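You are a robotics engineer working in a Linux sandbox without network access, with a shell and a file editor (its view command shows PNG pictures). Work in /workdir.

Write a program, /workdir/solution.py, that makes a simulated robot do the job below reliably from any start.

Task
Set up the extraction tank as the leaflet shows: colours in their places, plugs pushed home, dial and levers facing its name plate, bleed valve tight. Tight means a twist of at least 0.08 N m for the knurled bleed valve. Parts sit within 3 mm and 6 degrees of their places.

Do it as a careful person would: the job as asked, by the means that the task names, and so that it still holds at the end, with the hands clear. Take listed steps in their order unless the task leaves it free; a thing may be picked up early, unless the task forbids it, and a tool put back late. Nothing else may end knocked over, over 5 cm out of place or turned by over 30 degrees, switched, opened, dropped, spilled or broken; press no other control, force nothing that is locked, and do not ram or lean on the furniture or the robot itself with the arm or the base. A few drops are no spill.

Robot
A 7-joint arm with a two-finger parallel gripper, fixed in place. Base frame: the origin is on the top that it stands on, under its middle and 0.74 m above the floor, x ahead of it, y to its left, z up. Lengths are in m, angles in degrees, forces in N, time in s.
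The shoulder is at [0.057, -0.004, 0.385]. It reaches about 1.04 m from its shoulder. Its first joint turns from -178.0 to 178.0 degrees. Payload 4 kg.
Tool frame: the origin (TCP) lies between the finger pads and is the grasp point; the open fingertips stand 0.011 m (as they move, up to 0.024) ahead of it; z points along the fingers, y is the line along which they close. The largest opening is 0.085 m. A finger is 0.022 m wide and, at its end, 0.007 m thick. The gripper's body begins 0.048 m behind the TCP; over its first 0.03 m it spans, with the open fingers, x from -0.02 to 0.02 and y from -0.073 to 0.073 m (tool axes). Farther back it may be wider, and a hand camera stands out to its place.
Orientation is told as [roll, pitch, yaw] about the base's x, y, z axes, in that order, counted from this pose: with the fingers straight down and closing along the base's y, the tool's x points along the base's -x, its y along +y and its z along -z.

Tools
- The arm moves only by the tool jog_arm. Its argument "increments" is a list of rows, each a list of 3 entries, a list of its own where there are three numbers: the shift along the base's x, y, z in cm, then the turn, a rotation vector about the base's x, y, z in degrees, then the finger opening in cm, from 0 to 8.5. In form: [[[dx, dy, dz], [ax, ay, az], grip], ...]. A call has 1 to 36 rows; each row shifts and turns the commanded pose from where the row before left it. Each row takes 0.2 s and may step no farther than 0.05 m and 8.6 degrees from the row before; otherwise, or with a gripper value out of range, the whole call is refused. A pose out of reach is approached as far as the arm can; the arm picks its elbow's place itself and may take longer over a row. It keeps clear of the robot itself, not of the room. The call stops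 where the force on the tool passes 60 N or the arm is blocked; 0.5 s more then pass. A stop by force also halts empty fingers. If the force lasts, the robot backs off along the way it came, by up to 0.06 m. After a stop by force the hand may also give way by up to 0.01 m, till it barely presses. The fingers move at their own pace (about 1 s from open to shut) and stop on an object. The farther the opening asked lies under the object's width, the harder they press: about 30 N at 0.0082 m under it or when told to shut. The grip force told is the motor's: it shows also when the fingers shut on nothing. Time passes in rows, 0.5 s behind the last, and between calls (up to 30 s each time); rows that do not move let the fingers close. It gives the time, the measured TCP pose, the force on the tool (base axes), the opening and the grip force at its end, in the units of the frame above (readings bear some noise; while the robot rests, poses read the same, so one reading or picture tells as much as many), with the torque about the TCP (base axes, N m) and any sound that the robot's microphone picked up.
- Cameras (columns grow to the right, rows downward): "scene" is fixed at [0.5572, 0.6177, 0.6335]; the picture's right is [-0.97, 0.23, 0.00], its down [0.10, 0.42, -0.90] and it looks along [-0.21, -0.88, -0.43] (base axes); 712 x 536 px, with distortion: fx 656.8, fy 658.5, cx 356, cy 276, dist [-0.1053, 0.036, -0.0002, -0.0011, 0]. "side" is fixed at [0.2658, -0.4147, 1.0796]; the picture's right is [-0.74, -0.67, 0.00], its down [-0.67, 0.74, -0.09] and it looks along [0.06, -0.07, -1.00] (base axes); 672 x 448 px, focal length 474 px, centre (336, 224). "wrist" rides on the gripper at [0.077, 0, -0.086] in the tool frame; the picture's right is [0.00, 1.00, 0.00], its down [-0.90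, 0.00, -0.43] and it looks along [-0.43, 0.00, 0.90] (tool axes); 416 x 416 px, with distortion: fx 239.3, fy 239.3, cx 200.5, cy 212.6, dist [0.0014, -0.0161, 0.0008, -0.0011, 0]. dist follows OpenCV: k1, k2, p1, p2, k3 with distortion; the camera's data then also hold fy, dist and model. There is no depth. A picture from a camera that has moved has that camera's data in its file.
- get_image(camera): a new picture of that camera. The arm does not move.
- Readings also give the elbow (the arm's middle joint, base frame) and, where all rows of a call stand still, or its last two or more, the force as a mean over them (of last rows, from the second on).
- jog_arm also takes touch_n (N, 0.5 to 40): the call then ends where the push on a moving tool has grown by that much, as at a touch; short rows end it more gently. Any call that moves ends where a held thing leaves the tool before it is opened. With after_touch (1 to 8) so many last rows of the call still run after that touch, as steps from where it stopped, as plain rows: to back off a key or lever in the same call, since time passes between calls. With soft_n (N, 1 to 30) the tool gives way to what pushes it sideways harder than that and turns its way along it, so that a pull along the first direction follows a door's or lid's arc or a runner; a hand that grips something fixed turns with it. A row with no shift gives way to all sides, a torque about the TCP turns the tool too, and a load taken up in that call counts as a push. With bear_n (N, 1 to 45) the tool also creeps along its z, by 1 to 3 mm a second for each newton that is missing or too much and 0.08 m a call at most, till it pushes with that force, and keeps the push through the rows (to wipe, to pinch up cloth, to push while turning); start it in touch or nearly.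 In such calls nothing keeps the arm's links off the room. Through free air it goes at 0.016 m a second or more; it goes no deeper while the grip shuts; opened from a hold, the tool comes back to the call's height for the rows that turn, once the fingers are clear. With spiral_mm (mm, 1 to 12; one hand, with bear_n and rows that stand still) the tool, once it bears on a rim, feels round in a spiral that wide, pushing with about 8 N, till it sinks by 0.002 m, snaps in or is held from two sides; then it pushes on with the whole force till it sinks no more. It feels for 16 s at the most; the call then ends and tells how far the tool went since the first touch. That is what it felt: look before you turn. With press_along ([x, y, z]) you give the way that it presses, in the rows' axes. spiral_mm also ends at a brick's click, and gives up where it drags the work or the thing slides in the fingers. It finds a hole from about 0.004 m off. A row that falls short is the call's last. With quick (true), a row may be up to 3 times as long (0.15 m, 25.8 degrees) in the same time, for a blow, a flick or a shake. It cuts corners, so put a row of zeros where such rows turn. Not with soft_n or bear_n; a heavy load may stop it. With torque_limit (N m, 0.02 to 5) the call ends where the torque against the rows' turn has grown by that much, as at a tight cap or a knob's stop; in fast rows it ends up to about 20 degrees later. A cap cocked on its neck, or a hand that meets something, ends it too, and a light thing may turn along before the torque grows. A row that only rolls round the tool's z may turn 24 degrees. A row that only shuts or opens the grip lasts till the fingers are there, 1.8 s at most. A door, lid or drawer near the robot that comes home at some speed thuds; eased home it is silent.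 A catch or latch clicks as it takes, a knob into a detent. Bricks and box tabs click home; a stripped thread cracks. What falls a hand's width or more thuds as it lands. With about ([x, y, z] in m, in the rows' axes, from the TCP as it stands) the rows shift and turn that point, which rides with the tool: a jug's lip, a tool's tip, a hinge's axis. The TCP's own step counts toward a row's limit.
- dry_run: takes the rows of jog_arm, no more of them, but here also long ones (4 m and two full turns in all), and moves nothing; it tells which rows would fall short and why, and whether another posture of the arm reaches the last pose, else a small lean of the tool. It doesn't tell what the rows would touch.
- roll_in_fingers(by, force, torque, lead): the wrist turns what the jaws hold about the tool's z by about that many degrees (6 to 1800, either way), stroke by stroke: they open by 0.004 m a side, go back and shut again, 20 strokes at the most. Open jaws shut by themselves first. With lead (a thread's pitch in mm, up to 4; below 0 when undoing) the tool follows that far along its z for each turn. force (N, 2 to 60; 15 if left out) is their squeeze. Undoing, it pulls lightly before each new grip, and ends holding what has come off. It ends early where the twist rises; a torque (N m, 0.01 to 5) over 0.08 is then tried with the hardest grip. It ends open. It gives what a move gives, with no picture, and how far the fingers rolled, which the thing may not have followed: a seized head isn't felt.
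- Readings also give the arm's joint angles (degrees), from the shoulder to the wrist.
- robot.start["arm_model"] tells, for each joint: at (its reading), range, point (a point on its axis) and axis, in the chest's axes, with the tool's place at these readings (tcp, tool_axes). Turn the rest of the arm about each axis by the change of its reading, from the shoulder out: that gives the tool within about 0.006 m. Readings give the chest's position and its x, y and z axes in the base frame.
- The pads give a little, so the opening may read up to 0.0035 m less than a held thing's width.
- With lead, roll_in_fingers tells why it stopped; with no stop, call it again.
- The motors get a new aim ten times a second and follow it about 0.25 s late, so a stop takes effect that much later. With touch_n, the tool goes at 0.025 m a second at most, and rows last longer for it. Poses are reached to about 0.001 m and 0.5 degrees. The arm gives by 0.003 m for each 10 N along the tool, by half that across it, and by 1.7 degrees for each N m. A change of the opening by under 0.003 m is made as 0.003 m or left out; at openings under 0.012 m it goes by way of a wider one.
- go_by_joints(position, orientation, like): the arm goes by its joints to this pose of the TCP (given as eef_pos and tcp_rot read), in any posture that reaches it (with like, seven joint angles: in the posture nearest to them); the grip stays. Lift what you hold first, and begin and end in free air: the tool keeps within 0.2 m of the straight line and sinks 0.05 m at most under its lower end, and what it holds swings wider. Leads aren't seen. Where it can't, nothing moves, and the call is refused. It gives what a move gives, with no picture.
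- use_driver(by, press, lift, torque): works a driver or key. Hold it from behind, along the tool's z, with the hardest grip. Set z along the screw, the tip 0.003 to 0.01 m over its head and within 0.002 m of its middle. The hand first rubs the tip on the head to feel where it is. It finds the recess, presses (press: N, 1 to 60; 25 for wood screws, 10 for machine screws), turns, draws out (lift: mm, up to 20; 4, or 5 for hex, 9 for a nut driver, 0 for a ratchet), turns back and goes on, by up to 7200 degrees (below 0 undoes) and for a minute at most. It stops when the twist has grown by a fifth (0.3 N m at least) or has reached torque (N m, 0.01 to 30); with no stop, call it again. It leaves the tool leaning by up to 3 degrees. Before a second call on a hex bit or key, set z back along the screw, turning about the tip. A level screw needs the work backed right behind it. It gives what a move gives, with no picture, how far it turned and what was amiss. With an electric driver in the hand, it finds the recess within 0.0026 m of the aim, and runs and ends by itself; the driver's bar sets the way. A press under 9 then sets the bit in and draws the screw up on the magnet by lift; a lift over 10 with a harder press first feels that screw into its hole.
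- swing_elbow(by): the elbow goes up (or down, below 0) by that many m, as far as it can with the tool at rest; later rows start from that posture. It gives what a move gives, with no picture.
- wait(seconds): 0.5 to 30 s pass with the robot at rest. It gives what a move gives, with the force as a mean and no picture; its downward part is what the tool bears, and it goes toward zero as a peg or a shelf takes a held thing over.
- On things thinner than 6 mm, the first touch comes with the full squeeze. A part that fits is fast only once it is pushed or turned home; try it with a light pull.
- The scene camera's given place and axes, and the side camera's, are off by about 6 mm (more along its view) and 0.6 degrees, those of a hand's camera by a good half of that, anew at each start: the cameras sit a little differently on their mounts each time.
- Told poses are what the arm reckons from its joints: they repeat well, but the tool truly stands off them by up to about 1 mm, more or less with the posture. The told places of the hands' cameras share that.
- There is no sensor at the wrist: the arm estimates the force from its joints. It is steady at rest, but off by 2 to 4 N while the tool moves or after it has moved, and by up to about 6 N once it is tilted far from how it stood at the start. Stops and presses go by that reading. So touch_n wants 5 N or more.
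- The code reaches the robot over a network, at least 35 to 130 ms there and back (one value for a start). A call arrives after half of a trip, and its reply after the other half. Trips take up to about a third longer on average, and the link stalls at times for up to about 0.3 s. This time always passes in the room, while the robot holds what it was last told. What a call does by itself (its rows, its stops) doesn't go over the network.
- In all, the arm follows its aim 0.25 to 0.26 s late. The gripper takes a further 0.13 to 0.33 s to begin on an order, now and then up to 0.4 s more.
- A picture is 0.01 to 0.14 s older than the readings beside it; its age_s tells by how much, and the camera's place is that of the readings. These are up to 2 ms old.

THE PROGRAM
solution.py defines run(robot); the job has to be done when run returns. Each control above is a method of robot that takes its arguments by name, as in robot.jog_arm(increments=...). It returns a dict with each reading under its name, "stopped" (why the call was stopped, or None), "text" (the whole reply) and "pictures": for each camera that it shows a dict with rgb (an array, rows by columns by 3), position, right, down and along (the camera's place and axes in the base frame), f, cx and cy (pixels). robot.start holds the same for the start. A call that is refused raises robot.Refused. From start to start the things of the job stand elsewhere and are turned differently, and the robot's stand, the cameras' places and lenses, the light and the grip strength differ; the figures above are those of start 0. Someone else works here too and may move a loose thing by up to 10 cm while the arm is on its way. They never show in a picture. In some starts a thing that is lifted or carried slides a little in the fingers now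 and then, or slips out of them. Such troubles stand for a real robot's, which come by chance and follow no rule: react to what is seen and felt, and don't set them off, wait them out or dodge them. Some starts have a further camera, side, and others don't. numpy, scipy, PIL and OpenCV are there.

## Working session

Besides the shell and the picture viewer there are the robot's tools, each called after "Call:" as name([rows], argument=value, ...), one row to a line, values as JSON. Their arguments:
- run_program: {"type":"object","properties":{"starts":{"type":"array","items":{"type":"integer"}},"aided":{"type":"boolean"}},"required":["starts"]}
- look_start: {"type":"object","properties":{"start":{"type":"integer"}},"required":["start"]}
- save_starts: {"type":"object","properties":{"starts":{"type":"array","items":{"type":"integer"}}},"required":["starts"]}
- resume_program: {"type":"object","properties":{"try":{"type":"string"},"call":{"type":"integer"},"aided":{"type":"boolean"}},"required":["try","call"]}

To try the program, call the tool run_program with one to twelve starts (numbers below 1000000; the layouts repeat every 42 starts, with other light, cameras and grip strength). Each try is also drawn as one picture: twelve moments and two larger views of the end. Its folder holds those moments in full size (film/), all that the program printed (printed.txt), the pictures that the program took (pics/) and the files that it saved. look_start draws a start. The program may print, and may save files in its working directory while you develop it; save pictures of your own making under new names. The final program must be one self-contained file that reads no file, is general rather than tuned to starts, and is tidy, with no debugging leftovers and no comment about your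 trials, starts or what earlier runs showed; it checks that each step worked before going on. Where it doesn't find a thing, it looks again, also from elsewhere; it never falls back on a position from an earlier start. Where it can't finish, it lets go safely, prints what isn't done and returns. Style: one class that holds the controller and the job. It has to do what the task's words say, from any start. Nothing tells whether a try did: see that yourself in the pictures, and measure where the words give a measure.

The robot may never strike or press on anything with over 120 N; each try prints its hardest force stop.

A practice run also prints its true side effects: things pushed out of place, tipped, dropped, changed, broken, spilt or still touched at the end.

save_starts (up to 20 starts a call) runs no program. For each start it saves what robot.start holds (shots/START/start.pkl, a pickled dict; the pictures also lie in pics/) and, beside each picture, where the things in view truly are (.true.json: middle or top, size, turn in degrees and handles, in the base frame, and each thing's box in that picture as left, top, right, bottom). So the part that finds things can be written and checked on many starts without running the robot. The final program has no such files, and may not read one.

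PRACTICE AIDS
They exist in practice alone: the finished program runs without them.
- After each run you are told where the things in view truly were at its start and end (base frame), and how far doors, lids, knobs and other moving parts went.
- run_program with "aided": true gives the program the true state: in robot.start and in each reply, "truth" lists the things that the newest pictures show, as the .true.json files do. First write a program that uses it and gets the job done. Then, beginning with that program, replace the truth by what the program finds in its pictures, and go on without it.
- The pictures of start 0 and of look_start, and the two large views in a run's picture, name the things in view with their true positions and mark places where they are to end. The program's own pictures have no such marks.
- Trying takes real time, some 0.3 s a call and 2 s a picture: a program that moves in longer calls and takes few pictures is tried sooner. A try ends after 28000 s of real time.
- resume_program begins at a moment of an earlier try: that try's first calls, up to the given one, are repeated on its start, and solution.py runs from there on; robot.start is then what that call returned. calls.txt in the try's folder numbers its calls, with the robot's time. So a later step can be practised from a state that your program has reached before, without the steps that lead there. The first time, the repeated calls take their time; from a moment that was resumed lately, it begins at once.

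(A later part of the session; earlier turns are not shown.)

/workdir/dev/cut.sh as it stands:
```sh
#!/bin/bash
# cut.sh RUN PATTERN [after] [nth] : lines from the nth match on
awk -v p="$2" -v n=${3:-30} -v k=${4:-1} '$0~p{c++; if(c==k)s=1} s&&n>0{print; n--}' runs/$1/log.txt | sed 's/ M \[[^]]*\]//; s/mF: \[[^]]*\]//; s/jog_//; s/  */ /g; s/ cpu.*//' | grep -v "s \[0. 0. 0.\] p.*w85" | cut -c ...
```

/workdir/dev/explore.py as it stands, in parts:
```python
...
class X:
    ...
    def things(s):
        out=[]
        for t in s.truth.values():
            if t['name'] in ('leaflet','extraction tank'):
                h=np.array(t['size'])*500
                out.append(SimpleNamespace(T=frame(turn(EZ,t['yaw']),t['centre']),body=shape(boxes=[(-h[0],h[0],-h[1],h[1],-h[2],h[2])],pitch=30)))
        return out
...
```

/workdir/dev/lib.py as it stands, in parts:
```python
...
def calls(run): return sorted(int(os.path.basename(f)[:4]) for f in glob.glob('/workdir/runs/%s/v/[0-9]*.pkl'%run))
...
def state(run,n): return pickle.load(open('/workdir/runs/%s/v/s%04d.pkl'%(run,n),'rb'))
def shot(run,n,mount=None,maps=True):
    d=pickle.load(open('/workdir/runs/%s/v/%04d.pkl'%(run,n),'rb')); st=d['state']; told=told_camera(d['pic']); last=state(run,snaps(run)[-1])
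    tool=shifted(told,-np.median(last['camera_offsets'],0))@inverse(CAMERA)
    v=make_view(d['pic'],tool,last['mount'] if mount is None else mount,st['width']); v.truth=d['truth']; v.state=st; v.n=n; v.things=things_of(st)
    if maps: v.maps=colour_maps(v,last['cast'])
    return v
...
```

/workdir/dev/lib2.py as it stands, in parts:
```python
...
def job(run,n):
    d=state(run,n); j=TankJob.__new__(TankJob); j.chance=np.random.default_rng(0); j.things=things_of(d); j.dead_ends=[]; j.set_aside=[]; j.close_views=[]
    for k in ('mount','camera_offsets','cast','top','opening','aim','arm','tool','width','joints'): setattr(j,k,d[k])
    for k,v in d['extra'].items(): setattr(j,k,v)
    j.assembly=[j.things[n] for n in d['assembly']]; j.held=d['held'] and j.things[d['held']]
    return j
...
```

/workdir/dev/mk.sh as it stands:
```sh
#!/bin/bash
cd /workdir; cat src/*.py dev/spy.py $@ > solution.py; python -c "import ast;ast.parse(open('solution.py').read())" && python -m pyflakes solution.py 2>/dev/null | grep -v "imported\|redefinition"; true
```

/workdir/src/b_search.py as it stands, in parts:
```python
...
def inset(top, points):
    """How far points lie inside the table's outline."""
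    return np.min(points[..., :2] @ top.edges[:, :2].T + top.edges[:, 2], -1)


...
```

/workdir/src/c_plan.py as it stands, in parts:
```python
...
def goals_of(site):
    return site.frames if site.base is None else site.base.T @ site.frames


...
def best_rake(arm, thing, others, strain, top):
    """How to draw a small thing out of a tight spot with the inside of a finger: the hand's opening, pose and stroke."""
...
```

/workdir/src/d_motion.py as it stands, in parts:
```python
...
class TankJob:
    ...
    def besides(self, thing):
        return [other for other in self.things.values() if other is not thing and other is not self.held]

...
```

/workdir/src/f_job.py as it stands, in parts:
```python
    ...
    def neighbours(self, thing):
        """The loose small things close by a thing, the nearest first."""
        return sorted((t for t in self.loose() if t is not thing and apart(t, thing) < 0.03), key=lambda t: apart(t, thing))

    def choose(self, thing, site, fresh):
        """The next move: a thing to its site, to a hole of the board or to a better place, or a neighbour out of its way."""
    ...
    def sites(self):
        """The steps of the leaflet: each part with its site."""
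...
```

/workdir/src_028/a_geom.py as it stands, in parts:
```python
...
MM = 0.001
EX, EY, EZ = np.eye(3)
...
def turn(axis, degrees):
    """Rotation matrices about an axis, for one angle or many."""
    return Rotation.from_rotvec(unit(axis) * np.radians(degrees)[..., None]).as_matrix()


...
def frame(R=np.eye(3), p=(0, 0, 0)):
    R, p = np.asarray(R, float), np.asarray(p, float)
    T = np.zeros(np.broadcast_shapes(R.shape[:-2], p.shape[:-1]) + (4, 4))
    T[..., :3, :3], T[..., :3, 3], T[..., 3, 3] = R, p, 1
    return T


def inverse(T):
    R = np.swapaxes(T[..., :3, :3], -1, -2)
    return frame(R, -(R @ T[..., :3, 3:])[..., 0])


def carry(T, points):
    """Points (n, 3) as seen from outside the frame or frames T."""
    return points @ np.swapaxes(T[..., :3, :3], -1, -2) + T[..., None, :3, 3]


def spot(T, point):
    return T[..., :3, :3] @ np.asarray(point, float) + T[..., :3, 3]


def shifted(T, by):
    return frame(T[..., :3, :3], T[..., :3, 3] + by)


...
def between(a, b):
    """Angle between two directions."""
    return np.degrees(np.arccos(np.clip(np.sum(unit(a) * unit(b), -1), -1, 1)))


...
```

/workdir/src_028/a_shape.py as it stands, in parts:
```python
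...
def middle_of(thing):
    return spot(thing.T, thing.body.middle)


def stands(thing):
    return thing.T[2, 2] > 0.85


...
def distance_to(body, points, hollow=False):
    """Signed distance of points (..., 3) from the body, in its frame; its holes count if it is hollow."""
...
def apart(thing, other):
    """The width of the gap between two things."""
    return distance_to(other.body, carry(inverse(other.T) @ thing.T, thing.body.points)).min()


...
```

View /workdir/viz/a.png

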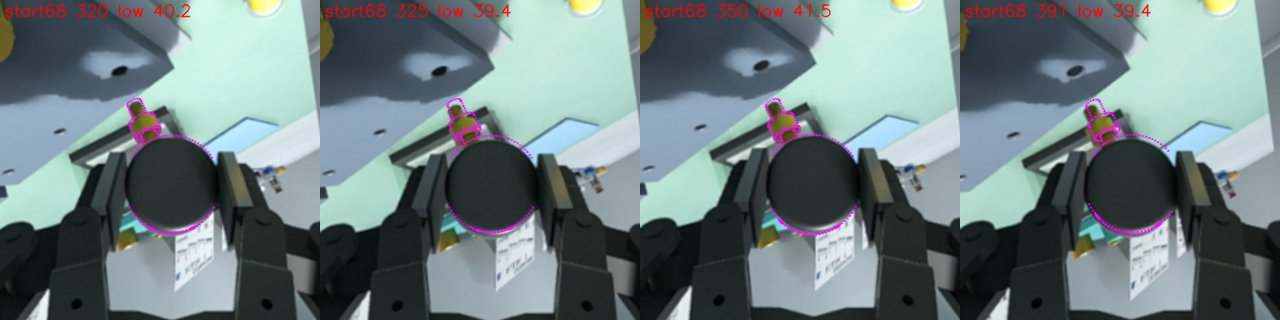

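```bash
cd /workdir; export OMP_NUM_THREADS=1; cat > /tmp/t.py <<'E'
exec(open('/workdir/dev/lib2.py').read())
np.set_printoptions(precision=1)
for run,ns in (('029_start68',(320,325,350,361,366,391,432)),('028_start14',range(235,268)),('029_start67',range(245,263))):
  for n in [n for n in ns if n in calls(run)]:
    v=shot(run,n,maps=False); q=[q for q in v.truth if 'gauge' in q['name']]; b=[q for q in v.truth if 'cartridge board' in q['name']]
    if not q or not v.state['held']: continue
    q=q[0]; B=v.things['board'].T; t=v.things['gauge']; T=v.tool@t.in_hand
    print(run,n,'true centre in board',spot(inverse(B),q['centre'])/MM,q['tilt'],'est foot',spot(inverse(B),T[:3,3])/MM,'tool tilt %.0f'%between(v.tool[:3,2],-EZ), b and (B[:2,3]-b[0]['centre'][:2])/MM)
E
python /tmp/t.py; dev/cut.sh 029_start68 "goal .628.9" 14
```

```text
029_start68 320 true centre in board [-41.2 -84.8  72.1] 2 est foot [-40.6 -84.9  40.3] tool tilt 47 [-0.2 -1.6]
029_start68 325 true centre in board [-41.3 -84.7  73.1] 2 est foot [-40.9 -85.1  40.7] tool tilt 48 [-0.2 -2.4]
029_start68 350 true centre in board [-42.7 -83.3  73.1] 3 est foot [-41.7 -84.7  40.2] tool tilt 47 [-0.2 -2.4]
029_start68 361 true centre in board [-42.6 -83.5  72.1] 2 est foot [-40.9 -84.6  40.4] tool tilt 47 [-0.4 -1.5]
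029_start68 366 true centre in board [-43.2 -84.   72.1] 2 est foot [-40.7 -84.3  40. ] tool tilt 47 [-0.1 -2.2]
029_start68 391 true centre in board [-43.9 -83.2  72.1] 2 est foot [-42.4 -84.1  40.6] tool tilt 47 [-0.1 -2.2]
029_start68 432 true centre in board [-46.1 -84.   72.1] 2 est foot [-44.5 -85.   40.3] tool tilt 47 [-0.1 -2.2]
028_start14 239 true centre in board [-39.2 -86.1  73.1] 3 est foot [-39.4 -85.8  40.3] tool tilt 52 [-0.6 -0.1]
028_start14 244 true centre in board [-40.4 -86.   74.1] 3 est foot [-40.5 -86.   41.2] tool tilt 52 [-0.3  0.7]
029_start67 251 true centre in board [-38.8 -86.   73.1] 3 est foot [-40.  -85.4  40.2] tool tilt 50 [ 0.3 -1.1]
029_start67 256 true centre in board [-38.7 -85.   73.1] 4 est foot [-39.5 -85.   39.6] tool tilt 49 [ 0.4 -1.1]
 goal [628.9 68. 66.3]
 321 679s [ 0. -0.9 -4. ] p [628.8 67.7 89.7] F [-0.7 1.1 0.6] w42.8 g35 
 322 680s [ 0.1 0.3 -2. ] p [629.1 67.7 87. ] F [-1.5 1.6 1.2] w42.8 g35 
 323 683s [ 0. 0. -23.] touch=8 p [629.7 68.8 73.9] F [-0.2 2.2 -0.3] w42.5 g35 stop 11: TOUCH
 peck 7.6
 324 684s [ 0. 0. 19.4] p [629.4 68. 93.5] F [-0.7 0.4 -0.8] w42.5 g35 
 load 325 0.74 slid [0. 0. 0.] [0. 0. 0.] err [-0.1 0.6 1. ] tilt 0/2 yaw 14.6/11.0
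 326 685s [ 1.1 -0.8 -4. ] p [630.5 67.2 89.4] F [-1.6 0.7 -0.9] w42.5 g34 
 327 686s [ 0.3 0.8 -2. ] p [630.4 68.6 87.1] F [-1.1 1. 0.5] w42.5 g34 
 328 689s [ 0. 0. -23.] touch=8 p [630.8 68.7 73.9] F [-1.7 1. 0.5] w41.8 g34 stop 11: TOUCH
 peck 7.6
 329 690s [ 0. 0. 19.4] p [629.9 68.2 93.1] F [-1.1 0.8 -0.4] w41.8 g34 
 330 691s [-0.9 1. -4. ] p [629.2 69.6 89.3] F [-1.3 -0.5 -0.6] w41.8 g34 
 331 692s [ 0.7 0.1 -2. ] p [630.1 69.1 87.2] F [-0.8 1.1 0.5] w41.8 g33 
```

```bash
cd /workdir; export OMP_NUM_THREADS=1; dev/mk.sh; cat > dev/t38.py <<'E'
"""parts dropped at random: is there a move?"""
exec(open('/workdir/dev/lib2.py').read())
rng=np.random.default_rng(int(sys.argv[1])); t_end=time.time()+float(sys.argv[2]); runs=[os.path.basename(r) for r in glob.glob('runs/02[89]*')]; keep=[]
REST={'stopcock':lambda:turn(EX,90)@turn(EZ,rng.choice([73,-73])),'tube':lambda:turn(EX,90),'cartridge':lambda:turn(EX,88.5),'gauge':lambda:turn(EX,rng.choice([90,99]))@turn(EZ,rng.choice([0,180])),'valve':lambda:turn(EX,rng.choice([63,180]))}
import re
while time.time()<t_end:
    run=rng.choice(runs); S=re.findall(r'SNAP (\d+) install (.*) cpu',open('runs/%s/log.txt'%run).read()); n,name=S[rng.integers(len(S))]
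    if name in('rack','lid'): continue
    j=job(run,int(n))
    if name not in j.things: continue
    t=j.things[name]; kind=[k for k in REST if k in name][0]; where=rng.choice(['board','tank','any','onboard','onlid'],p=[.3,.25,.15,.1,.2])
    if where=='onlid' and 'tube' in name: where='intank'
    for _ in range(3000):
        R=turn(EZ,rng.uniform(0,360))@REST[kind](); o=j.things['board' if 'board' in where else 'tank']; z={'onboard':.02,'onlid':.081,'intank':.0135}.get(where,0)
        p=o.T[:3,3]*[1,1,0]+np.r_[rng.uniform(-1,1,2)*(.3 if where=='any' else .17),0]
        T=frame(R,p-R@t.body.middle); t.T=shifted(T,(z-carry(T,t.body.points)[:,2].min())*EZ)
        L=spot(inverse(o.T),middle_of(t))/MM
        if where in('onlid','intank') and (abs(L[0])>82 or abs(L[1])>44) or where=='onboard' and (abs(L[0])>68 or not -100<L[1]<45): continue
        pts=carry(t.T,t.body.points); d=min(distance_to(q.body,carry(inverse(q.T),pts),True).min() for q in j.besides(t))
        if d>-.3*MM and inset(j.top,p)>0.02 and (z or where=='any' or apart(o,t)<6*MM) and (z or abs(L[0])>88 or abs(L[1])>(120 if o.name=='board' else 50)): break
    else: continue
    T0=t.T; out=[]; t0=time.time(); site=j.sites()[name]
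    for k in range(4):
        m=j.choose(t,site,True)
        if m and m.thing is t: out.append('ok%.0f'%m.cost); break
        if m: out.append('aside'); m.thing.T=goals_of(m.site)[m.goal]; j.set_aside.append(m.thing.name); continue
        r=None
        for q in [t,*j.neighbours(t)]:
            r=not stands(q) and best_rake(j.arm,q,j.besides(q),j.strain,j.top)
            if r: q.T=shifted(q.T,.9*r[2]); out.append('rake' if q is t else 'rakeN'); break
        if not r: out.append('NONE'); keep.append((run,n,name,T0)); pickle.dump(keep,open('/tmp/none%s.pkl'%sys.argv[1],'wb')); break
    print(run,n,kind,where,' '.join(out),'|',L.round().astype(int).tolist(),'r%.2f'%np.linalg.norm(p),'%.0fs'%(time.time()-t0),flush=True)
E
rm -rf /tmp/mc; mkdir /tmp/mc; nohup python dev/t38.py 1 2400 > /tmp/mc/1.txt 2>&1 &
sleep 60; cat /tmp/mc/1.txt
```

```text
028_start16 273 valve onlid ok27 | [-2, 35, 95] r0.55 4s
029_start72 416 stopcock tank rake ok29 | [100, 69, 6] r0.64 26s
029_start70 85 tube board ok16 | [72, 137, 9] r0.34 3s
029_start61 444 cartridge any ok14 | [-23, 282, 10] r0.37 1s
029_start68 707 stopcock board aside ok37 | [94, -130, 6] r0.60 5s
028_start3 298 gauge onlid ok15 | [-13, -34, 96] r0.76 1s
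029_start60 577 cartridge board ok31 | [101, 74, 10] r0.36 2s
029_start73 357 stopcock board ok27 | [24, -135, 6] r0.62 2s
028_start4 142 tube board ok35 | [-116, -38, 9] r0.59 4s
029_start61 480 cartridge tank ok25 | [64, -93, 10] r0.71 1s
```

Call:
run_program(starts=[74,75,76,77,79,80,81,82,83,42,47,71], aided=true)

```text
start 74: the program ran to its end; ended at 108 s after 29 calls; force stops 0; side effects: none; picture: runs/030_start74/film.png
truly, at the start (base frame, m): extraction tank middle [0.604, -0.166, 0.036], turned 100.0 degrees; white tube rack middle [0.865, -0.278, 0.021], turned 119.0 degrees; teal tank lid middle [0.79, -0.37, 0.021], turned -60.0 degrees; red collection tube middle [0.417, -0.035, 0.031], turned 135.0 degrees; yellow collection tube middle [0.374, 0.055, 0.025], turned 80.0 degrees; blue collection tube middle [0.352, -0.078, 0.009], turned -47.0 degrees; vacuum gauge middle [0.596, 0.094, 0.014], turned -157.0 degrees; knurled bleed valve middle [0.509, 0.113, 0.024], turned 135.0 degrees; white stopcock middle [0.526, 0.003, 0.029], turned -45.0 degrees; red sorbent cartridge middle [0.422, 0.04, 0.047], turned 135.0 degrees; white stopcock middle [0.389, -0.101, 0.006], turned -40.0 degrees; yellow sorbent cartridge middle [0.33, 0.021, 0.01], turned 158.0 degrees; white stopcock middle [0.492, 0.165, 0.008], turned 142.0 degrees; blue sorbent cartridge middle [0.356, 0.168, 0.01], turned -178.0 degrees; leaflet middle [0.359, -0.315, 0.133], turned 143.0 degrees; cartridge board middle [0.477, 0.025, 0.012], turned 135.0 degrees
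truly, at the end (base frame, m): extraction tank middle [0.604, -0.166, 0.036], turned 100.0 degrees; white tube rack middle [0.865, -0.278, 0.021], turned 119.0 degrees; teal tank lid middle [0.79, -0.37, 0.021], turned -60.0 degrees; red collection tube middle [0.417, -0.035, 0.031], turned 135.0 degrees; yellow collection tube middle [0.374, 0.055, 0.025], turned 80.0 degrees; blue collection tube middle [0.352, -0.078, 0.009], turned -47.0 degrees; vacuum gauge middle [0.596, 0.094, 0.014], turned -157.0 degrees; knurled bleed valve middle [0.509, 0.113, 0.024], turned 135.0 degrees; white stopcock middle [0.526, 0.003, 0.029], turned -45.0 degrees; red sorbent cartridge middle [0.422, 0.04, 0.047], turned 135.0 degrees; white stopcock middle [0.389, -0.101, 0.006], turned -40.0 degrees; yellow sorbent cartridge middle [0.33, 0.021, 0.01], turned 158.0 degrees; white stopcock middle [0.492, 0.165, 0.008], turned 142.0 degrees; blue sorbent cartridge middle [0.356, 0.168, 0.01], turned -178.0 degrees; lid board middle [0.808, -0.31, 0.003], turned 119.0 degrees; cartridge board middle [0.477, 0.025, 0.012], turned 135.0 degrees
ZeroDivisionError: integer division or modulo by zero

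start 75: the program ran to its end; ended at 1896 s after 827 calls; force stops 0; side effects: none; picture: runs/030_start75/film.png
truly, at the start (base frame, m): extraction tank middle [0.241, -0.586, 0.036], turned -167.0 degrees; white tube rack middle [0.27, -0.78, 0.021], turned 90.0 degrees; teal tank lid middle [0.101, -0.829, 0.021], turned 98.0 degrees; red collection tube middle [0.081, -0.206, 0.009], turned 5.0 degrees; yellow collection tube middle [0.226, -0.21, 0.009], turned 180.0 degrees; blue collection tube middle [0.12, -0.37, 0.031], turned 90.0 degrees; vacuum gauge middle [0.29, -0.36, 0.043], turned 90.0 degrees; knurled bleed valve middle [0.29, -0.28, 0.024], turned 90.0 degrees; white stopcock middle [0.224, -0.37, 0.029], turned -90.0 degrees; red sorbent cartridge middle [0.129, -0.226, 0.014], turned -8.0 degrees; white stopcock middle [0.066, -0.285, 0.006], turned -30.0 degrees; yellow sorbent cartridge middle [0.069, -0.373, 0.01], turned -174.0 degrees; white stopcock middle [0.272, -0.21, 0.006], turned 61.0 degrees; blue sorbent cartridge middle [0.337, -0.367, 0.01], turned 5.0 degrees; cartridge board middle [0.205, -0.32, 0.012], turned 90.0 degrees
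truly, at the end (base frame, m): extraction tank middle [0.241, -0.587, 0.036], turned -167.0 degrees; white tube rack middle [0.242, -0.586, 0.025], turned 13.0 degrees; teal tank lid middle [0.242, -0.587, 0.08], turned -168.0 degrees; red collection tube middle [0.287, -0.576, 0.039], turned -177.0 degrees; yellow collection tube middle [0.243, -0.586, 0.039], turned -35.0 degrees; blue collection tube middle [0.197, -0.596, 0.039], turned 91.0 degrees; vacuum gauge middle [0.314, -0.605, 0.118], turned -168.0 degrees; knurled bleed valve middle [0.185, -0.633, 0.099], turned 97.0 degrees; white stopcock middle [0.241, -0.581, 0.104], turned -166.0 degrees; red sorbent cartridge middle [0.287, -0.577, 0.148], turned -164.0 degrees; white stopcock middle [0.286, -0.571, 0.104], turned -167.0 degrees; yellow sorbent cartridge middle [0.242, -0.587, 0.148], turned -26.0 degrees; white stopcock middle [0.196, -0.591, 0.104], turned -168.0 degrees; blue sorbent cartridge middle [0.197, -0.597, 0.147], turned 135.0 degrees; cartridge board middle [0.205, -0.319, 0.012], turned 90.0 degrees; lid board middle [0.205, -0.78, 0.003], turned 90.0 degrees
The extraction tank is set up.

start 76: the program ran to its end; ended at 1619 s after 722 calls; force stops 0; side effects: none; picture: runs/030_start76/film.png
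truly, at the start (base frame, m): extraction tank middle [0.511, -0.195, 0.036], turned 30.0 degrees; white tube rack middle [0.818, -0.356, 0.021], turned 44.0 degrees; teal tank lid middle [0.698, -0.47, 0.021], turned 128.0 degrees; red collection tube middle [0.348, -0.106, 0.031], turned 135.0 degrees; yellow collection tube middle [0.237, -0.091, 0.025], turned 94.0 degrees; blue collection tube middle [0.383, -0.141, 0.031], turned 135.0 degrees; vacuum gauge middle [0.296, -0.146, 0.011], turned 153.0 degrees; knurled bleed valve middle [0.44, 0.042, 0.024], turned 135.0 degrees; white stopcock middle [0.457, -0.068, 0.029], turned -45.0 degrees; red sorbent cartridge middle [0.412, 0.105, 0.01], turned 99.0 degrees; white stopcock middle [0.52, 0.038, 0.006], turned 23.0 degrees; yellow sorbent cartridge middle [0.423, -0.101, 0.047], turned 135.0 degrees; white stopcock middle [0.333, -0.18, 0.006], turned -178.0 degrees; blue sorbent cartridge middle [0.245, 0.056, 0.01], turned 133.0 degrees; cartridge board middle [0.408, -0.046, 0.012], turned 135.0 degrees; leaflet middle [0.364, -0.406, 0.133], turned 135.0 degrees
truly, at the end (base frame, m): extraction tank middle [0.511, -0.195, 0.036], turned 30.0 degrees; white tube rack middle [0.51, -0.195, 0.025], turned 30.0 degrees; teal tank lid middle [0.512, -0.194, 0.08], turned 31.0 degrees; red collection tube middle [0.47, -0.218, 0.039], turned 137.0 degrees; yellow collection tube middle [0.51, -0.195, 0.039], turned 84.0 degrees; blue collection tube middle [0.549, -0.172, 0.039], turned 141.0 degrees; vacuum gauge middle [0.438, -0.2, 0.118], turned 31.0 degrees; knurled bleed valve middle [0.552, -0.132, 0.099], turned 135.0 degrees; white stopcock middle [0.515, -0.199, 0.104], turned 30.0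 degrees; red sorbent cartridge middle [0.472, -0.218, 0.148], turned 77.0 degrees; white stopcock middle [0.554, -0.176, 0.104], turned 30.0 degrees; yellow sorbent cartridge middle [0.512, -0.194, 0.148], turned 127.0 degrees; white stopcock middle [0.475, -0.223, 0.104], turned 28.0 degrees; blue sorbent cartridge middle [0.551, -0.171, 0.148], turned -150.0 degrees; leaflet middle [0.354, -0.414, 0.133], turned 135.0 degrees; cartridge board middle [0.408, -0.047, 0.012], turned 134.0 degrees
The extraction tank is set up.

start 77: the program ran to its end; ended at 1467 s after 701 calls; force stops 0; side effects: none; picture: runs/030_start77/film.png
truly, at the start (base frame, m): extraction tank middle [0.617, 0.295, 0.036], turned -67.0 degrees; white tube rack middle [0.86, 0.371, 0.021], turned 15.0 degrees; teal tank lid middle [0.898, 0.21, 0.021], turned -180.0 degrees; red collection tube middle [0.26, 0.26, 0.009], turned -90.0 degrees; yellow collection tube middle [0.275, 0.435, 0.025], turned 85.0 degrees; blue collection tube middle [0.367, 0.145, 0.009], turned 2.0 degrees; vacuum gauge middle [0.403, 0.442, 0.013], turned -113.0 degrees; knurled bleed valve middle [0.33, 0.39, 0.024], turned 180.0 degrees; white stopcock middle [0.42, 0.324, 0.029], turned 0.0 degrees; red sorbent cartridge middle [0.224, 0.2, 0.01], turned 9.0 degrees; white stopcock middle [0.37, 0.324, 0.029], turned 0.0 degrees; yellow sorbent cartridge middle [0.448, 0.099, 0.01], turned 107.0 degrees; white stopcock middle [0.248, 0.335, 0.006], turned -1.0 degrees; blue sorbent cartridge middle [0.321, 0.451, 0.01], turned 90.0 degrees; leaflet middle [0.522, -0.095, 0.133], turned 162.0 degrees; cartridge board middle [0.37, 0.305, 0.012], turned 180.0 degrees
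truly, at the end (base frame, m): extraction tank middle [0.617, 0.295, 0.036], turned -68.0 degrees; white tube rack middle [0.617, 0.296, 0.025], turned -67.0 degrees; teal tank lid middle [0.617, 0.295, 0.08], turned -67.0 degrees; red collection tube middle [0.599, 0.339, 0.039], turned -179.0 degrees; yellow collection tube middle [0.617, 0.296, 0.039], turned 83.0 degrees; blue collection tube middle [0.634, 0.254, 0.039], turned -91.0 degrees; vacuum gauge middle [0.622, 0.369, 0.118], turned -67.0 degrees; knurled bleed valve middle [0.673, 0.247, 0.099], turned -169.0 degrees; white stopcock middle [0.612, 0.293, 0.104], turned -66.0 degrees; red sorbent cartridge middle [0.599, 0.338, 0.148], turned -47.0 degrees; white stopcock middle [0.629, 0.25, 0.104], turned -71.0 degrees; yellow sorbent cartridge middle [0.617, 0.295, 0.148], turned -69.0 degrees; white stopcock middle [0.594, 0.335, 0.104], turned -67.0 degrees; blue sorbent cartridge middle [0.635, 0.252, 0.148], turned -58.0 degrees; cartridge board middle [0.371, 0.305, 0.012], turned -180.0 degrees; lid board middle [0.827, 0.278, 0.003], turned 175.0 degrees
The extraction tank is set up.

start 79: the program ran to its end; ended at 1762 s after 829 calls; force stops 0; side effects: none; picture: runs/030_start79/film.png
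truly, at the start (base frame, m): extraction tank middle [0.594, 0.239, 0.036], turned -166.0 degrees; white tube rack middle [0.873, 0.385, 0.021], turned 6.0 degrees; teal tank lid middle [0.898, 0.247, 0.021], turned 4.0 degrees; red collection tube middle [0.402, 0.159, 0.025], turned -163.0 degrees; yellow collection tube middle [0.256, 0.219, 0.009], turned 90.0 degrees; blue collection tube middle [0.141, 0.267, 0.025], turned 178.0 degrees; vacuum gauge middle [0.41, 0.39, 0.043], turned -180.0 degrees; knurled bleed valve middle [0.33, 0.39, 0.024], turned -180.0 degrees; white stopcock middle [0.422, 0.452, 0.006], turned 43.0 degrees; red sorbent cartridge middle [0.268, 0.426, 0.01], turned 15.0 degrees; white stopcock middle [0.271, 0.294, 0.006], turned -63.0 degrees; yellow sorbent cartridge middle [0.42, 0.277, 0.047], turned -180.0 degrees; white stopcock middle [0.273, 0.173, 0.006], turned 93.0 degrees; blue sorbent cartridge middle [0.37, 0.277, 0.047], turned -180.0 degrees; cartridge board middle [0.37, 0.305, 0.012], turned -180.0 degrees
truly, at the end (base frame, m): extraction tank middle [0.594, 0.239, 0.036], turned -166.0 degrees; white tube rack middle [0.594, 0.24, 0.025], turned 14.0 degrees; teal tank lid middle [0.595, 0.239, 0.08], turned -166.0 degrees; red collection tube middle [0.64, 0.251, 0.039], turned -157.0 degrees; yellow collection tube middle [0.594, 0.24, 0.039], turned -89.0 degrees; blue collection tube middle [0.55, 0.229, 0.039], turned 155.0 degrees; vacuum gauge middle [0.667, 0.222, 0.118], turned -166.0 degrees; knurled bleed valve middle [0.538, 0.191, 0.099], turned -168.0 degrees; white stopcock middle [0.549, 0.234, 0.104], turned -167.0 degrees; red sorbent cartridge middle [0.639, 0.249, 0.148], turned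 101.0 degrees; white stopcock middle [0.638, 0.255, 0.104], turned -167.0 degrees; yellow sorbent cartridge middle [0.595, 0.239, 0.148], turned 165.0 degrees; white stopcock middle [0.593, 0.244, 0.104], turned -166.0 degrees; blue sorbent cartridge middle [0.55, 0.228, 0.148], turned 178.0 degrees; cartridge board middle [0.369, 0.304, 0.012], turned 180.0 degrees; lid board middle [0.828, 0.313, 0.003], turned 177.0 degrees
The extraction tank is set up.

start 80: the program ran to its end; ended at 545 s after 156 calls; force stops 0; side effects: none; picture: runs/030_start80/film.png
truly, at the start (base frame, m): extraction tank middle [0.696, -0.14, 0.036], turned -146.0 degrees; white tube rack middle [0.903, -0.262, 0.021], turned 66.0 degrees; teal tank lid middle [0.757, -0.395, 0.021], turned -53.0 degrees; red collection tube middle [0.417, -0.035, 0.031], turned 135.0 degrees; yellow collection tube middle [0.382, 0.0, 0.031], turned 135.0 degrees; blue collection tube middle [0.453, -0.071, 0.031], turned 135.0 degrees; vacuum gauge middle [0.566, 0.057, 0.043], turned 135.0 degrees; knurled bleed valve middle [0.509, 0.113, 0.024], turned 135.0 degrees; white stopcock middle [0.503, 0.186, 0.006], turned -88.0 degrees; red sorbent cartridge middle [0.32, -0.027, 0.01], turned -140.0 degrees; white stopcock middle [0.411, -0.107, 0.006], turned -107.0 degrees; yellow sorbent cartridge middle [0.372, 0.082, 0.01], turned 172.0 degrees; white stopcock middle [0.441, 0.112, 0.008], turned 133.0 degrees; blue sorbent cartridge middle [0.374, -0.079, 0.01], turned -81.0 degrees; leaflet middle [0.377, -0.377, 0.133], turned 122.0 degrees; lid board middle [0.806, -0.297, 0.003], turned 131.0 degrees
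truly, at the end (base frame, m): extraction tank middle [0.696, -0.14, 0.036], turned -146.0 degrees; white tube rack middle [0.697, -0.14, 0.025], turned 34.0 degrees; teal tank lid middle [0.757, -0.395, 0.021], turned -53.0 degrees; red collection tube middle [0.417, -0.035, 0.031], turned 135.0 degrees; yellow collection tube middle [0.382, 0.0, 0.031], turned 135.0 degrees; blue collection tube middle [0.453, -0.071, 0.031], turned 135.0 degrees; vacuum gauge middle [0.566, 0.057, 0.043], turned 135.0 degrees; knurled bleed valve middle [0.509, 0.113, 0.024], turned 135.0 degrees; white stopcock middle [0.503, 0.186, 0.006], turned -88.0 degrees; red sorbent cartridge middle [0.32, -0.027, 0.01], turned -140.0 degrees; white stopcock middle [0.411, -0.107, 0.006], turned -105.0 degrees; yellow sorbent cartridge middle [0.372, 0.082, 0.01], turned 172.0 degrees; white stopcock middle [0.441, 0.112, 0.008], turned 133.0 degrees; blue sorbent cartridge middle [0.345, -0.077, 0.01], turned -82.0 degrees; cartridge board middle [0.477, 0.025, 0.012], turned 135.0 degrees; leaflet middle [0.377, -0.377, 0.133], turned 122.0 degrees
Not done: the red tube isn't in its place. Not fitted: lid, red cartridge, yellow cartridge, blue cartridge, gauge, valve, red tube, yellow tube, blue tube, stopcock 1, stopcock 2, stopcock 3.

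start 81: the program ran to its end; ended at 1731 s after 769 calls; force stops 0; side effects: none; picture: runs/030_start81/film.png
truly, at the start (base frame, m): extraction tank middle [0.622, -0.175, 0.036], turned 73.0 degrees; white tube rack middle [0.855, -0.289, 0.021], turned 121.0 degrees; teal tank lid middle [0.753, -0.351, 0.021], turned 121.0 degrees; red collection tube middle [0.511, 0.193, 0.009], turned -29.0 degrees; yellow collection tube middle [0.39, -0.089, 0.025], turned -71.0 degrees; blue collection tube middle [0.36, -0.063, 0.025], turned -82.0 degrees; vacuum gauge middle [0.324, -0.019, 0.013], turned 57.0 degrees; knurled bleed valve middle [0.509, 0.113, 0.024], turned 135.0 degrees; white stopcock middle [0.6, 0.081, 0.008], turned 54.0 degrees; red sorbent cartridge middle [0.435, -0.015, 0.046], turned -120.0 degrees; white stopcock middle [0.417, 0.125, 0.006], turned 120.0 degrees; yellow sorbent cartridge middle [0.493, -0.03, 0.047], turned 135.0 degrees; white stopcock middle [0.401, 0.089, 0.006], turned -90.0 degrees; blue sorbent cartridge middle [0.345, 0.027, 0.01], turned -92.0 degrees; leaflet middle [0.403, -0.297, 0.133], turned 134.0 degrees; cartridge board middle [0.477, 0.025, 0.012], turned 135.0 degrees
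truly, at the end (base frame, m): extraction tank middle [0.622, -0.175, 0.036], turned 73.0 degrees; white tube rack middle [0.623, -0.176, 0.025], turned 73.0 degrees; teal tank lid middle [0.623, -0.175, 0.08], turned 72.0 degrees; red collection tube middle [0.61, -0.22, 0.039], turned 158.0 degrees; yellow collection tube middle [0.624, -0.176, 0.039], turned -68.0 degrees; blue collection tube middle [0.638, -0.132, 0.039], turned -82.0 degrees; vacuum gauge middle [0.571, -0.228, 0.118], turned 73.0 degrees; knurled bleed valve middle [0.611, -0.102, 0.099], turned 134.0 degrees; white stopcock middle [0.615, -0.22, 0.104], turned 74.0 degrees; red sorbent cartridge middle [0.609, -0.219, 0.148], turned -172.0 degrees; white stopcock middle [0.628, -0.176, 0.104], turned 75.0 degrees; yellow sorbent cartridge middle [0.623, -0.175, 0.148], turned 129.0 degrees; white stopcock middle [0.642, -0.132, 0.104], turned 72.0 degrees; blue sorbent cartridge middle [0.637, -0.13, 0.148], turned 74.0 degrees; leaflet middle [0.403, -0.297, 0.133], turned 134.0 degrees; cartridge board middle [0.477, 0.025, 0.012], turned 135.0 degrees
The extraction tank is set up.

start 82: the program ran to its end; ended at 1573 s after 710 calls; force stops 0; side effects: none; picture: runs/030_start82/film.png
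truly, at the start (base frame, m): extraction tank middle [0.612, -0.129, 0.036], turned -157.0 degrees; white tube rack middle [0.874, -0.329, 0.021], turned -50.0 degrees; teal tank lid middle [0.719, -0.408, 0.021], turned 150.0 degrees; red collection tube middle [0.317, -0.073, 0.025], turned -59.0 degrees; yellow collection tube middle [0.346, -0.035, 0.031], turned 135.0 degrees; blue collection tube middle [0.313, 0.016, 0.025], turned -178.0 degrees; vacuum gauge middle [0.565, 0.069, 0.013], turned 29.0 degrees; knurled bleed valve middle [0.474, 0.078, 0.024], turned 135.0 degrees; white stopcock middle [0.358, -0.099, 0.012], turned -92.0 degrees; red sorbent cartridge middle [0.42, 0.122, 0.01], turned -28.0 degrees; white stopcock middle [0.456, 0.003, 0.029], turned -45.0 degrees; yellow sorbent cartridge middle [0.35, -0.211, 0.01], turned -123.0 degrees; white stopcock middle [0.367, 0.051, 0.007], turned -161.0 degrees; blue sorbent cartridge middle [0.422, -0.03, 0.047], turned 135.0 degrees; leaflet middle [0.31, -0.343, 0.133], turned 142.0 degrees
truly, at the end (base frame, m): extraction tank middle [0.612, -0.129, 0.036], turned -157.0 degrees; white tube rack middle [0.613, -0.129, 0.025], turned -157.0 degrees; teal tank lid middle [0.612, -0.128, 0.08], turned -158.0 degrees; red collection tube middle [0.656, -0.112, 0.039], turned -84.0 degrees; yellow collection tube middle [0.614, -0.129, 0.039], turned 139.0 degrees; blue collection tube middle [0.571, -0.146, 0.039], turned -169.0 degrees; vacuum gauge middle [0.686, -0.134, 0.118], turned -157.0 degrees; knurled bleed valve middle [0.564, -0.184, 0.099], turned 142.0 degrees; white stopcock middle [0.653, -0.106, 0.104], turned -158.0 degrees; red sorbent cartridge middle [0.655, -0.111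, 0.148], turned 89.0 degrees; white stopcock middle [0.568, -0.141, 0.103], turned -158.0 degrees; yellow sorbent cartridge middle [0.613, -0.129, 0.148], turned 25.0 degrees; white stopcock middle [0.611, -0.123, 0.104], turned -157.0 degrees; blue sorbent cartridge middle [0.57, -0.146, 0.148], turned 124.0 degrees; cartridge board middle [0.441, -0.011, 0.012], turned 135.0 degrees; lid board middle [0.767, -0.332, 0.003], turned 134.0 degrees
The extraction tank is set up.

start 83: the program ran to its end; ended at 1221 s after 636 calls; force stops 0; side effects: none; picture: runs/030_start83/film.png
truly, at the start (base frame, m): extraction tank middle [0.548, -0.2, 0.036], turned -34.0 degrees; white tube rack middle [0.87, -0.388, 0.021], turned -27.0 degrees; teal tank lid middle [0.703, -0.417, 0.021], turned 133.0 degrees; red collection tube middle [0.405, 0.088, 0.025], turned -93.0 degrees; yellow collection tube middle [0.541, 0.003, 0.025], turned -28.0 degrees; blue collection tube middle [0.257, -0.063, 0.025], turned -59.0 degrees; vacuum gauge middle [0.495, -0.014, 0.043], turned 135.0 degrees; knurled bleed valve middle [0.438, 0.043, 0.024], turned 135.0 degrees; white stopcock middle [0.362, 0.061, 0.006], turned 66.0 degrees; red sorbent cartridge middle [0.351, -0.03, 0.047], turned 135.0 degrees; white stopcock middle [0.327, -0.16, 0.007], turned -173.0 degrees; yellow sorbent cartridge middle [0.277, 0.004, 0.01], turned 120.0 degrees; white stopcock middle [0.385, 0.003, 0.029], turned -45.0 degrees; blue sorbent cartridge middle [0.395, -0.116, 0.046], turned -107.0 degrees; leaflet middle [0.317, -0.364, 0.133], turned 138.0 degrees; cartridge board middle [0.407, -0.046, 0.012], turned 135.0 degrees
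truly, at the end (base frame, m): extraction tank middle [0.548, -0.2, 0.036], turned -34.0 degrees; white tube rack middle [0.548, -0.201, 0.025], turned -34.0 degrees; teal tank lid middle [0.549, -0.201, 0.08], turned -34.0 degrees; red collection tube middle [0.51, -0.176, 0.039], turned -95.0 degrees; yellow collection tube middle [0.548, -0.201, 0.039], turned -35.0 degrees; blue collection tube middle [0.586, -0.226, 0.039], turned -57.0 degrees; vacuum gauge middle [0.512, -0.137, 0.118], turned -34.0 degrees; knurled bleed valve middle [0.622, -0.21, 0.099], turned 145.0 degrees; white stopcock middle [0.508, -0.18, 0.104], turned -33.0 degrees; red sorbent cartridge middle [0.511, -0.175, 0.148], turned 115.0 degrees; white stopcock middle [0.546, -0.205, 0.104], turned -34.0 degrees; yellow sorbent cartridge middle [0.549, -0.201, 0.148], turned 151.0 degrees; white stopcock middle [0.584, -0.231, 0.104], turned -34.0 degrees; blue sorbent cartridge middle [0.587, -0.226, 0.147], turned -109.0 degrees; leaflet middle [0.317, -0.364, 0.133], turned 138.0 degrees; cartridge board middle [0.407, -0.046, 0.012], turned 135.0 degrees
The extraction tank is set up.

start 42: the program ran to its end; ended at 1517 s after 664 calls; force stops 0; side effects: none; picture: runs/030_start42/film.png
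truly, at the start (base frame, m): extraction tank middle [0.31, -0.461, 0.036], turned -169.0 degrees; white tube rack middle [0.351, -0.745, 0.021], turned 112.0 degrees; teal tank lid middle [0.208, -0.817, 0.021], turned -70.0 degrees; red collection tube middle [0.17, -0.27, 0.031], turned 90.0 degrees; yellow collection tube middle [0.125, -0.293, 0.025], turned -65.0 degrees; blue collection tube middle [0.17, -0.32, 0.031], turned 90.0 degrees; vacuum gauge middle [0.34, -0.31, 0.043], turned 90.0 degrees; knurled bleed valve middle [0.34, -0.23, 0.024], turned 90.0 degrees; white stopcock middle [0.116, -0.335, 0.006], turned -50.0 degrees; red sorbent cartridge middle [0.201, -0.142, 0.01], turned -92.0 degrees; white stopcock middle [0.103, -0.241, 0.006], turned -164.0 degrees; yellow sorbent cartridge middle [0.367, -0.163, 0.01], turned 92.0 degrees; white stopcock middle [0.311, -0.165, 0.006], turned 72.0 degrees; blue sorbent cartridge middle [0.28, -0.157, 0.012], turned 9.0 degrees; cartridge board middle [0.255, -0.27, 0.012], turned 90.0 degrees; leaflet middle [-0.059, -0.524, 0.133], turned 97.0 degrees
truly, at the end (base frame, m): extraction tank middle [0.31, -0.461, 0.036], turned -169.0 degrees; white tube rack middle [0.31, -0.46, 0.025], turned -169.0 degrees; teal tank lid middle [0.309, -0.461, 0.08], turned -169.0 degrees; red collection tube middle [0.355, -0.451, 0.039], turned 73.0 degrees; yellow collection tube middle [0.31, -0.46, 0.039], turned -67.0 degrees; blue collection tube middle [0.265, -0.468, 0.039], turned 88.0 degrees; vacuum gauge middle [0.38, -0.481, 0.118], turned -169.0 degrees; knurled bleed valve middle [0.25, -0.505, 0.099], turned 96.0 degrees; white stopcock middle [0.308, -0.455, 0.104], turned -168.0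 degrees; red sorbent cartridge middle [0.354, -0.452, 0.148], turned -94.0 degrees; white stopcock middle [0.353, -0.446, 0.104], turned -169.0 degrees; yellow sorbent cartridge middle [0.309, -0.461, 0.148], turned 60.0 degrees; white stopcock middle [0.263, -0.464, 0.104], turned -168.0 degrees; blue sorbent cartridge middle [0.264, -0.469, 0.148], turned -22.0 degrees; cartridge board middle [0.255, -0.27, 0.012], turned 90.0 degrees; leaflet middle [-0.059, -0.524, 0.133], turned 97.0 degrees
The extraction tank is set up.

start 47: the program ran to its end; ended at 1946 s after 873 calls; force stops 0; side effects: none; picture: runs/030_start47/film.png
truly, at the start (base frame, m): extraction tank middle [0.737, -0.154, 0.036], turned 45.0 degrees; white tube rack middle [0.945, -0.354, 0.021], turned -40.0 degrees; teal tank lid middle [0.799, -0.392, 0.021], turned 131.0 degrees; red collection tube middle [0.453, -0.071, 0.031], turned 135.0 degrees; yellow collection tube middle [0.418, -0.099, 0.025], turned -142.0 degrees; blue collection tube middle [0.446, -0.152, 0.025], turned 59.0 degrees; vacuum gauge middle [0.631, 0.066, 0.013], turned 28.0 degrees; knurled bleed valve middle [0.544, 0.078, 0.024], turned 135.0 degrees; white stopcock middle [0.377, -0.009, 0.008], turned 170.0 degrees; red sorbent cartridge middle [0.35, -0.065, 0.012], turned 165.0 degrees; white stopcock middle [0.512, 0.13, 0.007], turned -172.0 degrees; yellow sorbent cartridge middle [0.528, -0.066, 0.047], turned 135.0 degrees; white stopcock middle [0.407, 0.028, 0.006], turned -124.0 degrees; blue sorbent cartridge middle [0.44, 0.104, 0.01], turned -45.0 degrees; leaflet middle [0.451, -0.381, 0.133], turned 134.0 degrees; cartridge board middle [0.513, -0.01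, 0.012], turned 135.0 degrees
truly, at the end (base frame, m): extraction tank middle [0.738, -0.155, 0.036], turned 45.0 degrees; white tube rack middle [0.738, -0.155, 0.025], turned 45.0 degrees; teal tank lid middle [0.739, -0.155, 0.08], turned 45.0 degrees; red collection tube middle [0.706, -0.187, 0.039], turned 127.0 degrees; yellow collection tube middle [0.738, -0.155, 0.039], turned -138.0 degrees; blue collection tube middle [0.771, -0.123, 0.039], turned 54.0 degrees; vacuum gauge middle [0.669, -0.178, 0.118], turned -136.0 degrees; knurled bleed valve middle [0.762, -0.085, 0.099], turned 137.0 degrees; white stopcock middle [0.775, -0.126, 0.104], turned 45.0 degrees; red sorbent cartridge middle [0.706, -0.187, 0.148], turned 1.0 degrees; white stopcock middle [0.71, -0.191, 0.104], turned 45.0 degrees; yellow sorbent cartridge middle [0.739, -0.154, 0.148], turned 146.0 degrees; white stopcock middle [0.743, -0.159, 0.104], turned 45.0 degrees; blue sorbent cartridge middle [0.772, -0.122, 0.148], turned -86.0 degrees; lid board middle [0.841, -0.357, 0.003], turned 131.0 degrees; leaflet middle [0.451, -0.381, 0.133], turned 134.0 degrees
The extraction tank is set up.

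start 71: the program ran to its end; ended at 1457 s after 675 calls; force stops 0; side effects: none; picture: runs/030_start71/film.png
truly, at the start (base frame, m): extraction tank middle [0.667, -0.169, 0.036], turned -135.0 degrees; white tube rack middle [0.919, -0.348, 0.021], turned -83.0 degrees; teal tank lid middle [0.764, -0.41, 0.021], turned 135.0 degrees; red collection tube middle [0.326, -0.04, 0.009], turned -132.0 degrees; yellow collection tube middle [0.494, 0.123, 0.025], turned -50.0 degrees; blue collection tube middle [0.405, 0.042, 0.009], turned -135.0 degrees; vacuum gauge middle [0.409, -0.11, 0.037], turned 120.0 degrees; knurled bleed valve middle [0.509, 0.043, 0.024], turned 135.0 degrees; white stopcock middle [0.526, -0.067, 0.029], turned -45.0 degrees; red sorbent cartridge middle [0.362, -0.008, 0.01], turned 99.0 degrees; white stopcock middle [0.436, 0.058, 0.006], turned 148.0 degrees; yellow sorbent cartridge middle [0.349, -0.143, 0.01], turned -171.0 degrees; white stopcock middle [0.467, 0.084, 0.007], turned 145.0 degrees; blue sorbent cartridge middle [0.458, -0.066, 0.047], turned 135.0 degrees; leaflet middle [0.35, -0.457, 0.133], turned 122.0 degrees; cartridge board middle [0.477, -0.046, 0.012], turned 135.0 degrees
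truly, at the end (base frame, m): extraction tank middle [0.668, -0.169, 0.036], turned -135.0 degrees; white tube rack middle [0.668, -0.168, 0.025], turned -135.0 degrees; teal tank lid middle [0.668, -0.169, 0.08], turned -135.0 degrees; red collection tube middle [0.7, -0.136, 0.039], turned 168.0 degrees; yellow collection tube middle [0.669, -0.168, 0.039], turned -46.0 degrees; blue collection tube middle [0.636, -0.201, 0.039], turned 27.0 degrees; vacuum gauge middle [0.738, -0.146, 0.118], turned -135.0 degrees; knurled bleed valve middle [0.645, -0.238, 0.099], turned 139.0 degrees; white stopcock middle [0.632, -0.197, 0.104], turned -135.0 degrees; red sorbent cartridge middle [0.702, -0.136, 0.148], turned 108.0 degrees; white stopcock middle [0.697, -0.132, 0.104], turned -135.0 degrees; yellow sorbent cartridge middle [0.668, -0.169, 0.148], turned 153.0 degrees; white stopcock middle [0.664, -0.164, 0.104], turned -136.0 degrees; blue sorbent cartridge middle [0.636, -0.201, 0.148], turned 119.0 degrees; cartridge board middle [0.477, -0.046, 0.012], turned 135.0 degrees; lid board middle [0.803, -0.371, 0.003], turned 135.0 degrees
The extraction tank is set up.
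```

```bash
cd /workdir; cat > dev/r.sh <<'E'
#!/bin/bash
python dev/rep.py $1 | sed -E 's/ s[0-9]@[0-9]+:( >(gr|bo)(\$[0-9]+)?\(-?[0-9]\))* P>li@[0-9]+\([0-9 ]*\)$//; s/REFUSED_go_by_@[0-9]+ //g; s/ calls.*set up.//; s/_start/_/' | grep -v "^ *$" | grep -vE "^  [a-z0-9]+@[0-9]+:( >[a-z0-9:]*\(-?[0-9]\))*$" | awk '/^  rra/{m=0;a=0;t="";for(i=2;i<=NF;i+=2){split($i,p,"/"); if(p[1]+0>m)m=p[1]+0; y=p[2]+0; if(y<0)y=-y; if(y>a)a=y; if($i~/t[3-9]/||y>2)t=t" "$(i-1)":"$i}; print "  max "m"mm "a"deg"t; next}{print}' | cut -c1-${2:-300}
E
chmod +x dev/r.sh; dev/r.sh 030; tail -12 runs/030_start74/log.txt | cut -c1-150; awk '{k=$3" "$4; n[k]++; if($0~/NONE/)f[k]++; if($0~/rake/)r[k]++} END{for(k in n) printf "%s %d/%d/%d; ", k, f[k], r[k], n[k]}' /tmp/mc/1.txt
```

```text
030_42 663
  s1@251: >gr(0) P>li$57@317(8 9 6)
  max 1.9mm 1deg
030_47 872
  rack@25: OFF_40_[_1.6_0@39 >gr(-1) >ta(-0)
  gauge@233: >gr(-1) slid7/1(e3)@296 MISS>li@295(10 3) ERR[4, 0, -9]@357 LEFT@388 HUNT_gauge@392 slid4/1(e1)@422 P>li@433(16x -0..10)
  valve@437: P>li@478(7 10 8 3)
  max 1.5mm 179deg gga:1.0/179
030_71 673
  rack@25: HUNT_rack@38 shove_True@38 >gr(-0) >ta(0)
  s1@331: >s2:bo$66(-2) >gr(-0) >li$56(7)
  max 1.5mm 1deg
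030_74 1 calls 1s ZeroDivisionError: integer division or modulo by zero
  line 1193, in best_move ZeroDivisionError: integer division or modulo by zero
030_75 826
  rca@552: TRAVEL_FAILED@548 NOTAKE@548 TRAVEL_FAILED@548 NOTAKE@548 >bo(-2) >li(4)
  yca@626: >bo(-2) MISS>li@673() WAYDOWN@675 >gr(-1) >li(5)
  bca@730: >bo(-2) HUNT_blue_cart@756 >li(4)
  max 2.2mm 1deg
030_76 717
  rack@25: HUNT_rack@38 shove_True@38 >gr(-0) >ta(-0)
  valve@298: NOTAKE@294 >li(3)
  rca@530: MISS>li@586() >li(4)
  max 1.8mm 2deg
030_77 698
  rack@25: >gr(1) P>ta@94(60 62 62 61 1)
  s1@374: ERR[-1, 1, 4]@395 >bo(1) P>li@449(8 8 9 9 6)
  yca@593: P>li@646(7 10 5)
  max 1.7mm 3deg s3:0.5/-3t2
030_79 828
  valve@301: P>li@349(9 9 9 9 2)
  s1@353: NOTAKE@369 >gr(0) ERR[-3, -1, -15]@433 ERR[-2, 0, -15]@446 ERR[-2, 0, -16]@448 MISS>li$59@447(8 6 -2) WAYDOWN@449 ERR[-14, 6, 4]@465 >gr(9) TRAVEL_FAILED@474 NOTAKE@474 >bo$47(-2) >li(6)
  max 1.6mm 1deg
030_80 156 calls 545s Not done: the red tube isn't in its place. 
  rack@25: HUNT_rack@38 shove_True@38 HUNT_rack@61 shove_True@61 >gr(-0) >ta(0)
  rtu@127: shove_False@123 HUNT_blue_cart@138 shove_True@138 shove_False@138
030_81 768
  gauge@218: >gr(-1) P>bo@282(6 8 8 -2) >li(1)
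  bca@673: >bo(-2) HUNT_blue_cart@699 >li(4)
  max 2.7mm 2deg
030_82 705
  s3@498: slid1/1(e1)@517 >li(6)
  yca@609: MISS>li@626() >li(4)
  max 2mm 1deg
030_83 635
  max 1.7mm 1deg
    move = first(easy, others)
  File "solution.py", line 1792, in first
    return next(filter(None, moves), None)
  File "solution.py", line 1791, in <genexpr>
    moves = (place and best_move(self.arm, thing, place, others, worst, self.strain) for place, worst in options)
                       ~~~~~~~~~^^^^^^^^^^^^^^^^^^^^^^^^^^^^^^^^^^^^^^^^^^^^^^^^^^^^
  File "solution.py", line 1193, in best_move
    keep = np.argsort(costs)[:min(np.sum(costs < worst), 300000 // len(goals))]
                                                         ~~~~~~~^^~~~~~~~~~~~
ZeroDivisionError: integer division or modulo by zero

SNAP 29 end cpu 177
gauge tank 0/0/4; stopcock onlid 2/0/7; valve board 0/0/7; gauge board 0/0/5; gauge onboard 0/0/1; stopcock any 0/0/10; cartridge onlid 1/0/10; tube board 0/0/12; valve onlid 1/0/3; cartridge onboard 0/0/3; tube any 1/0/4; cartridge tank 0/0/14; tube onboard 0/0/6; tube intank 12/0/12; gauge onlid 0/0/5; stopcock tank 3/4/8; tube tank 2/0/12; cartridge board 0/0/11; stopcock board 0/1/14; stopcock onboard 0/0/6; cartridge any 2/0/5; valve tank 2/2/5; 
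```

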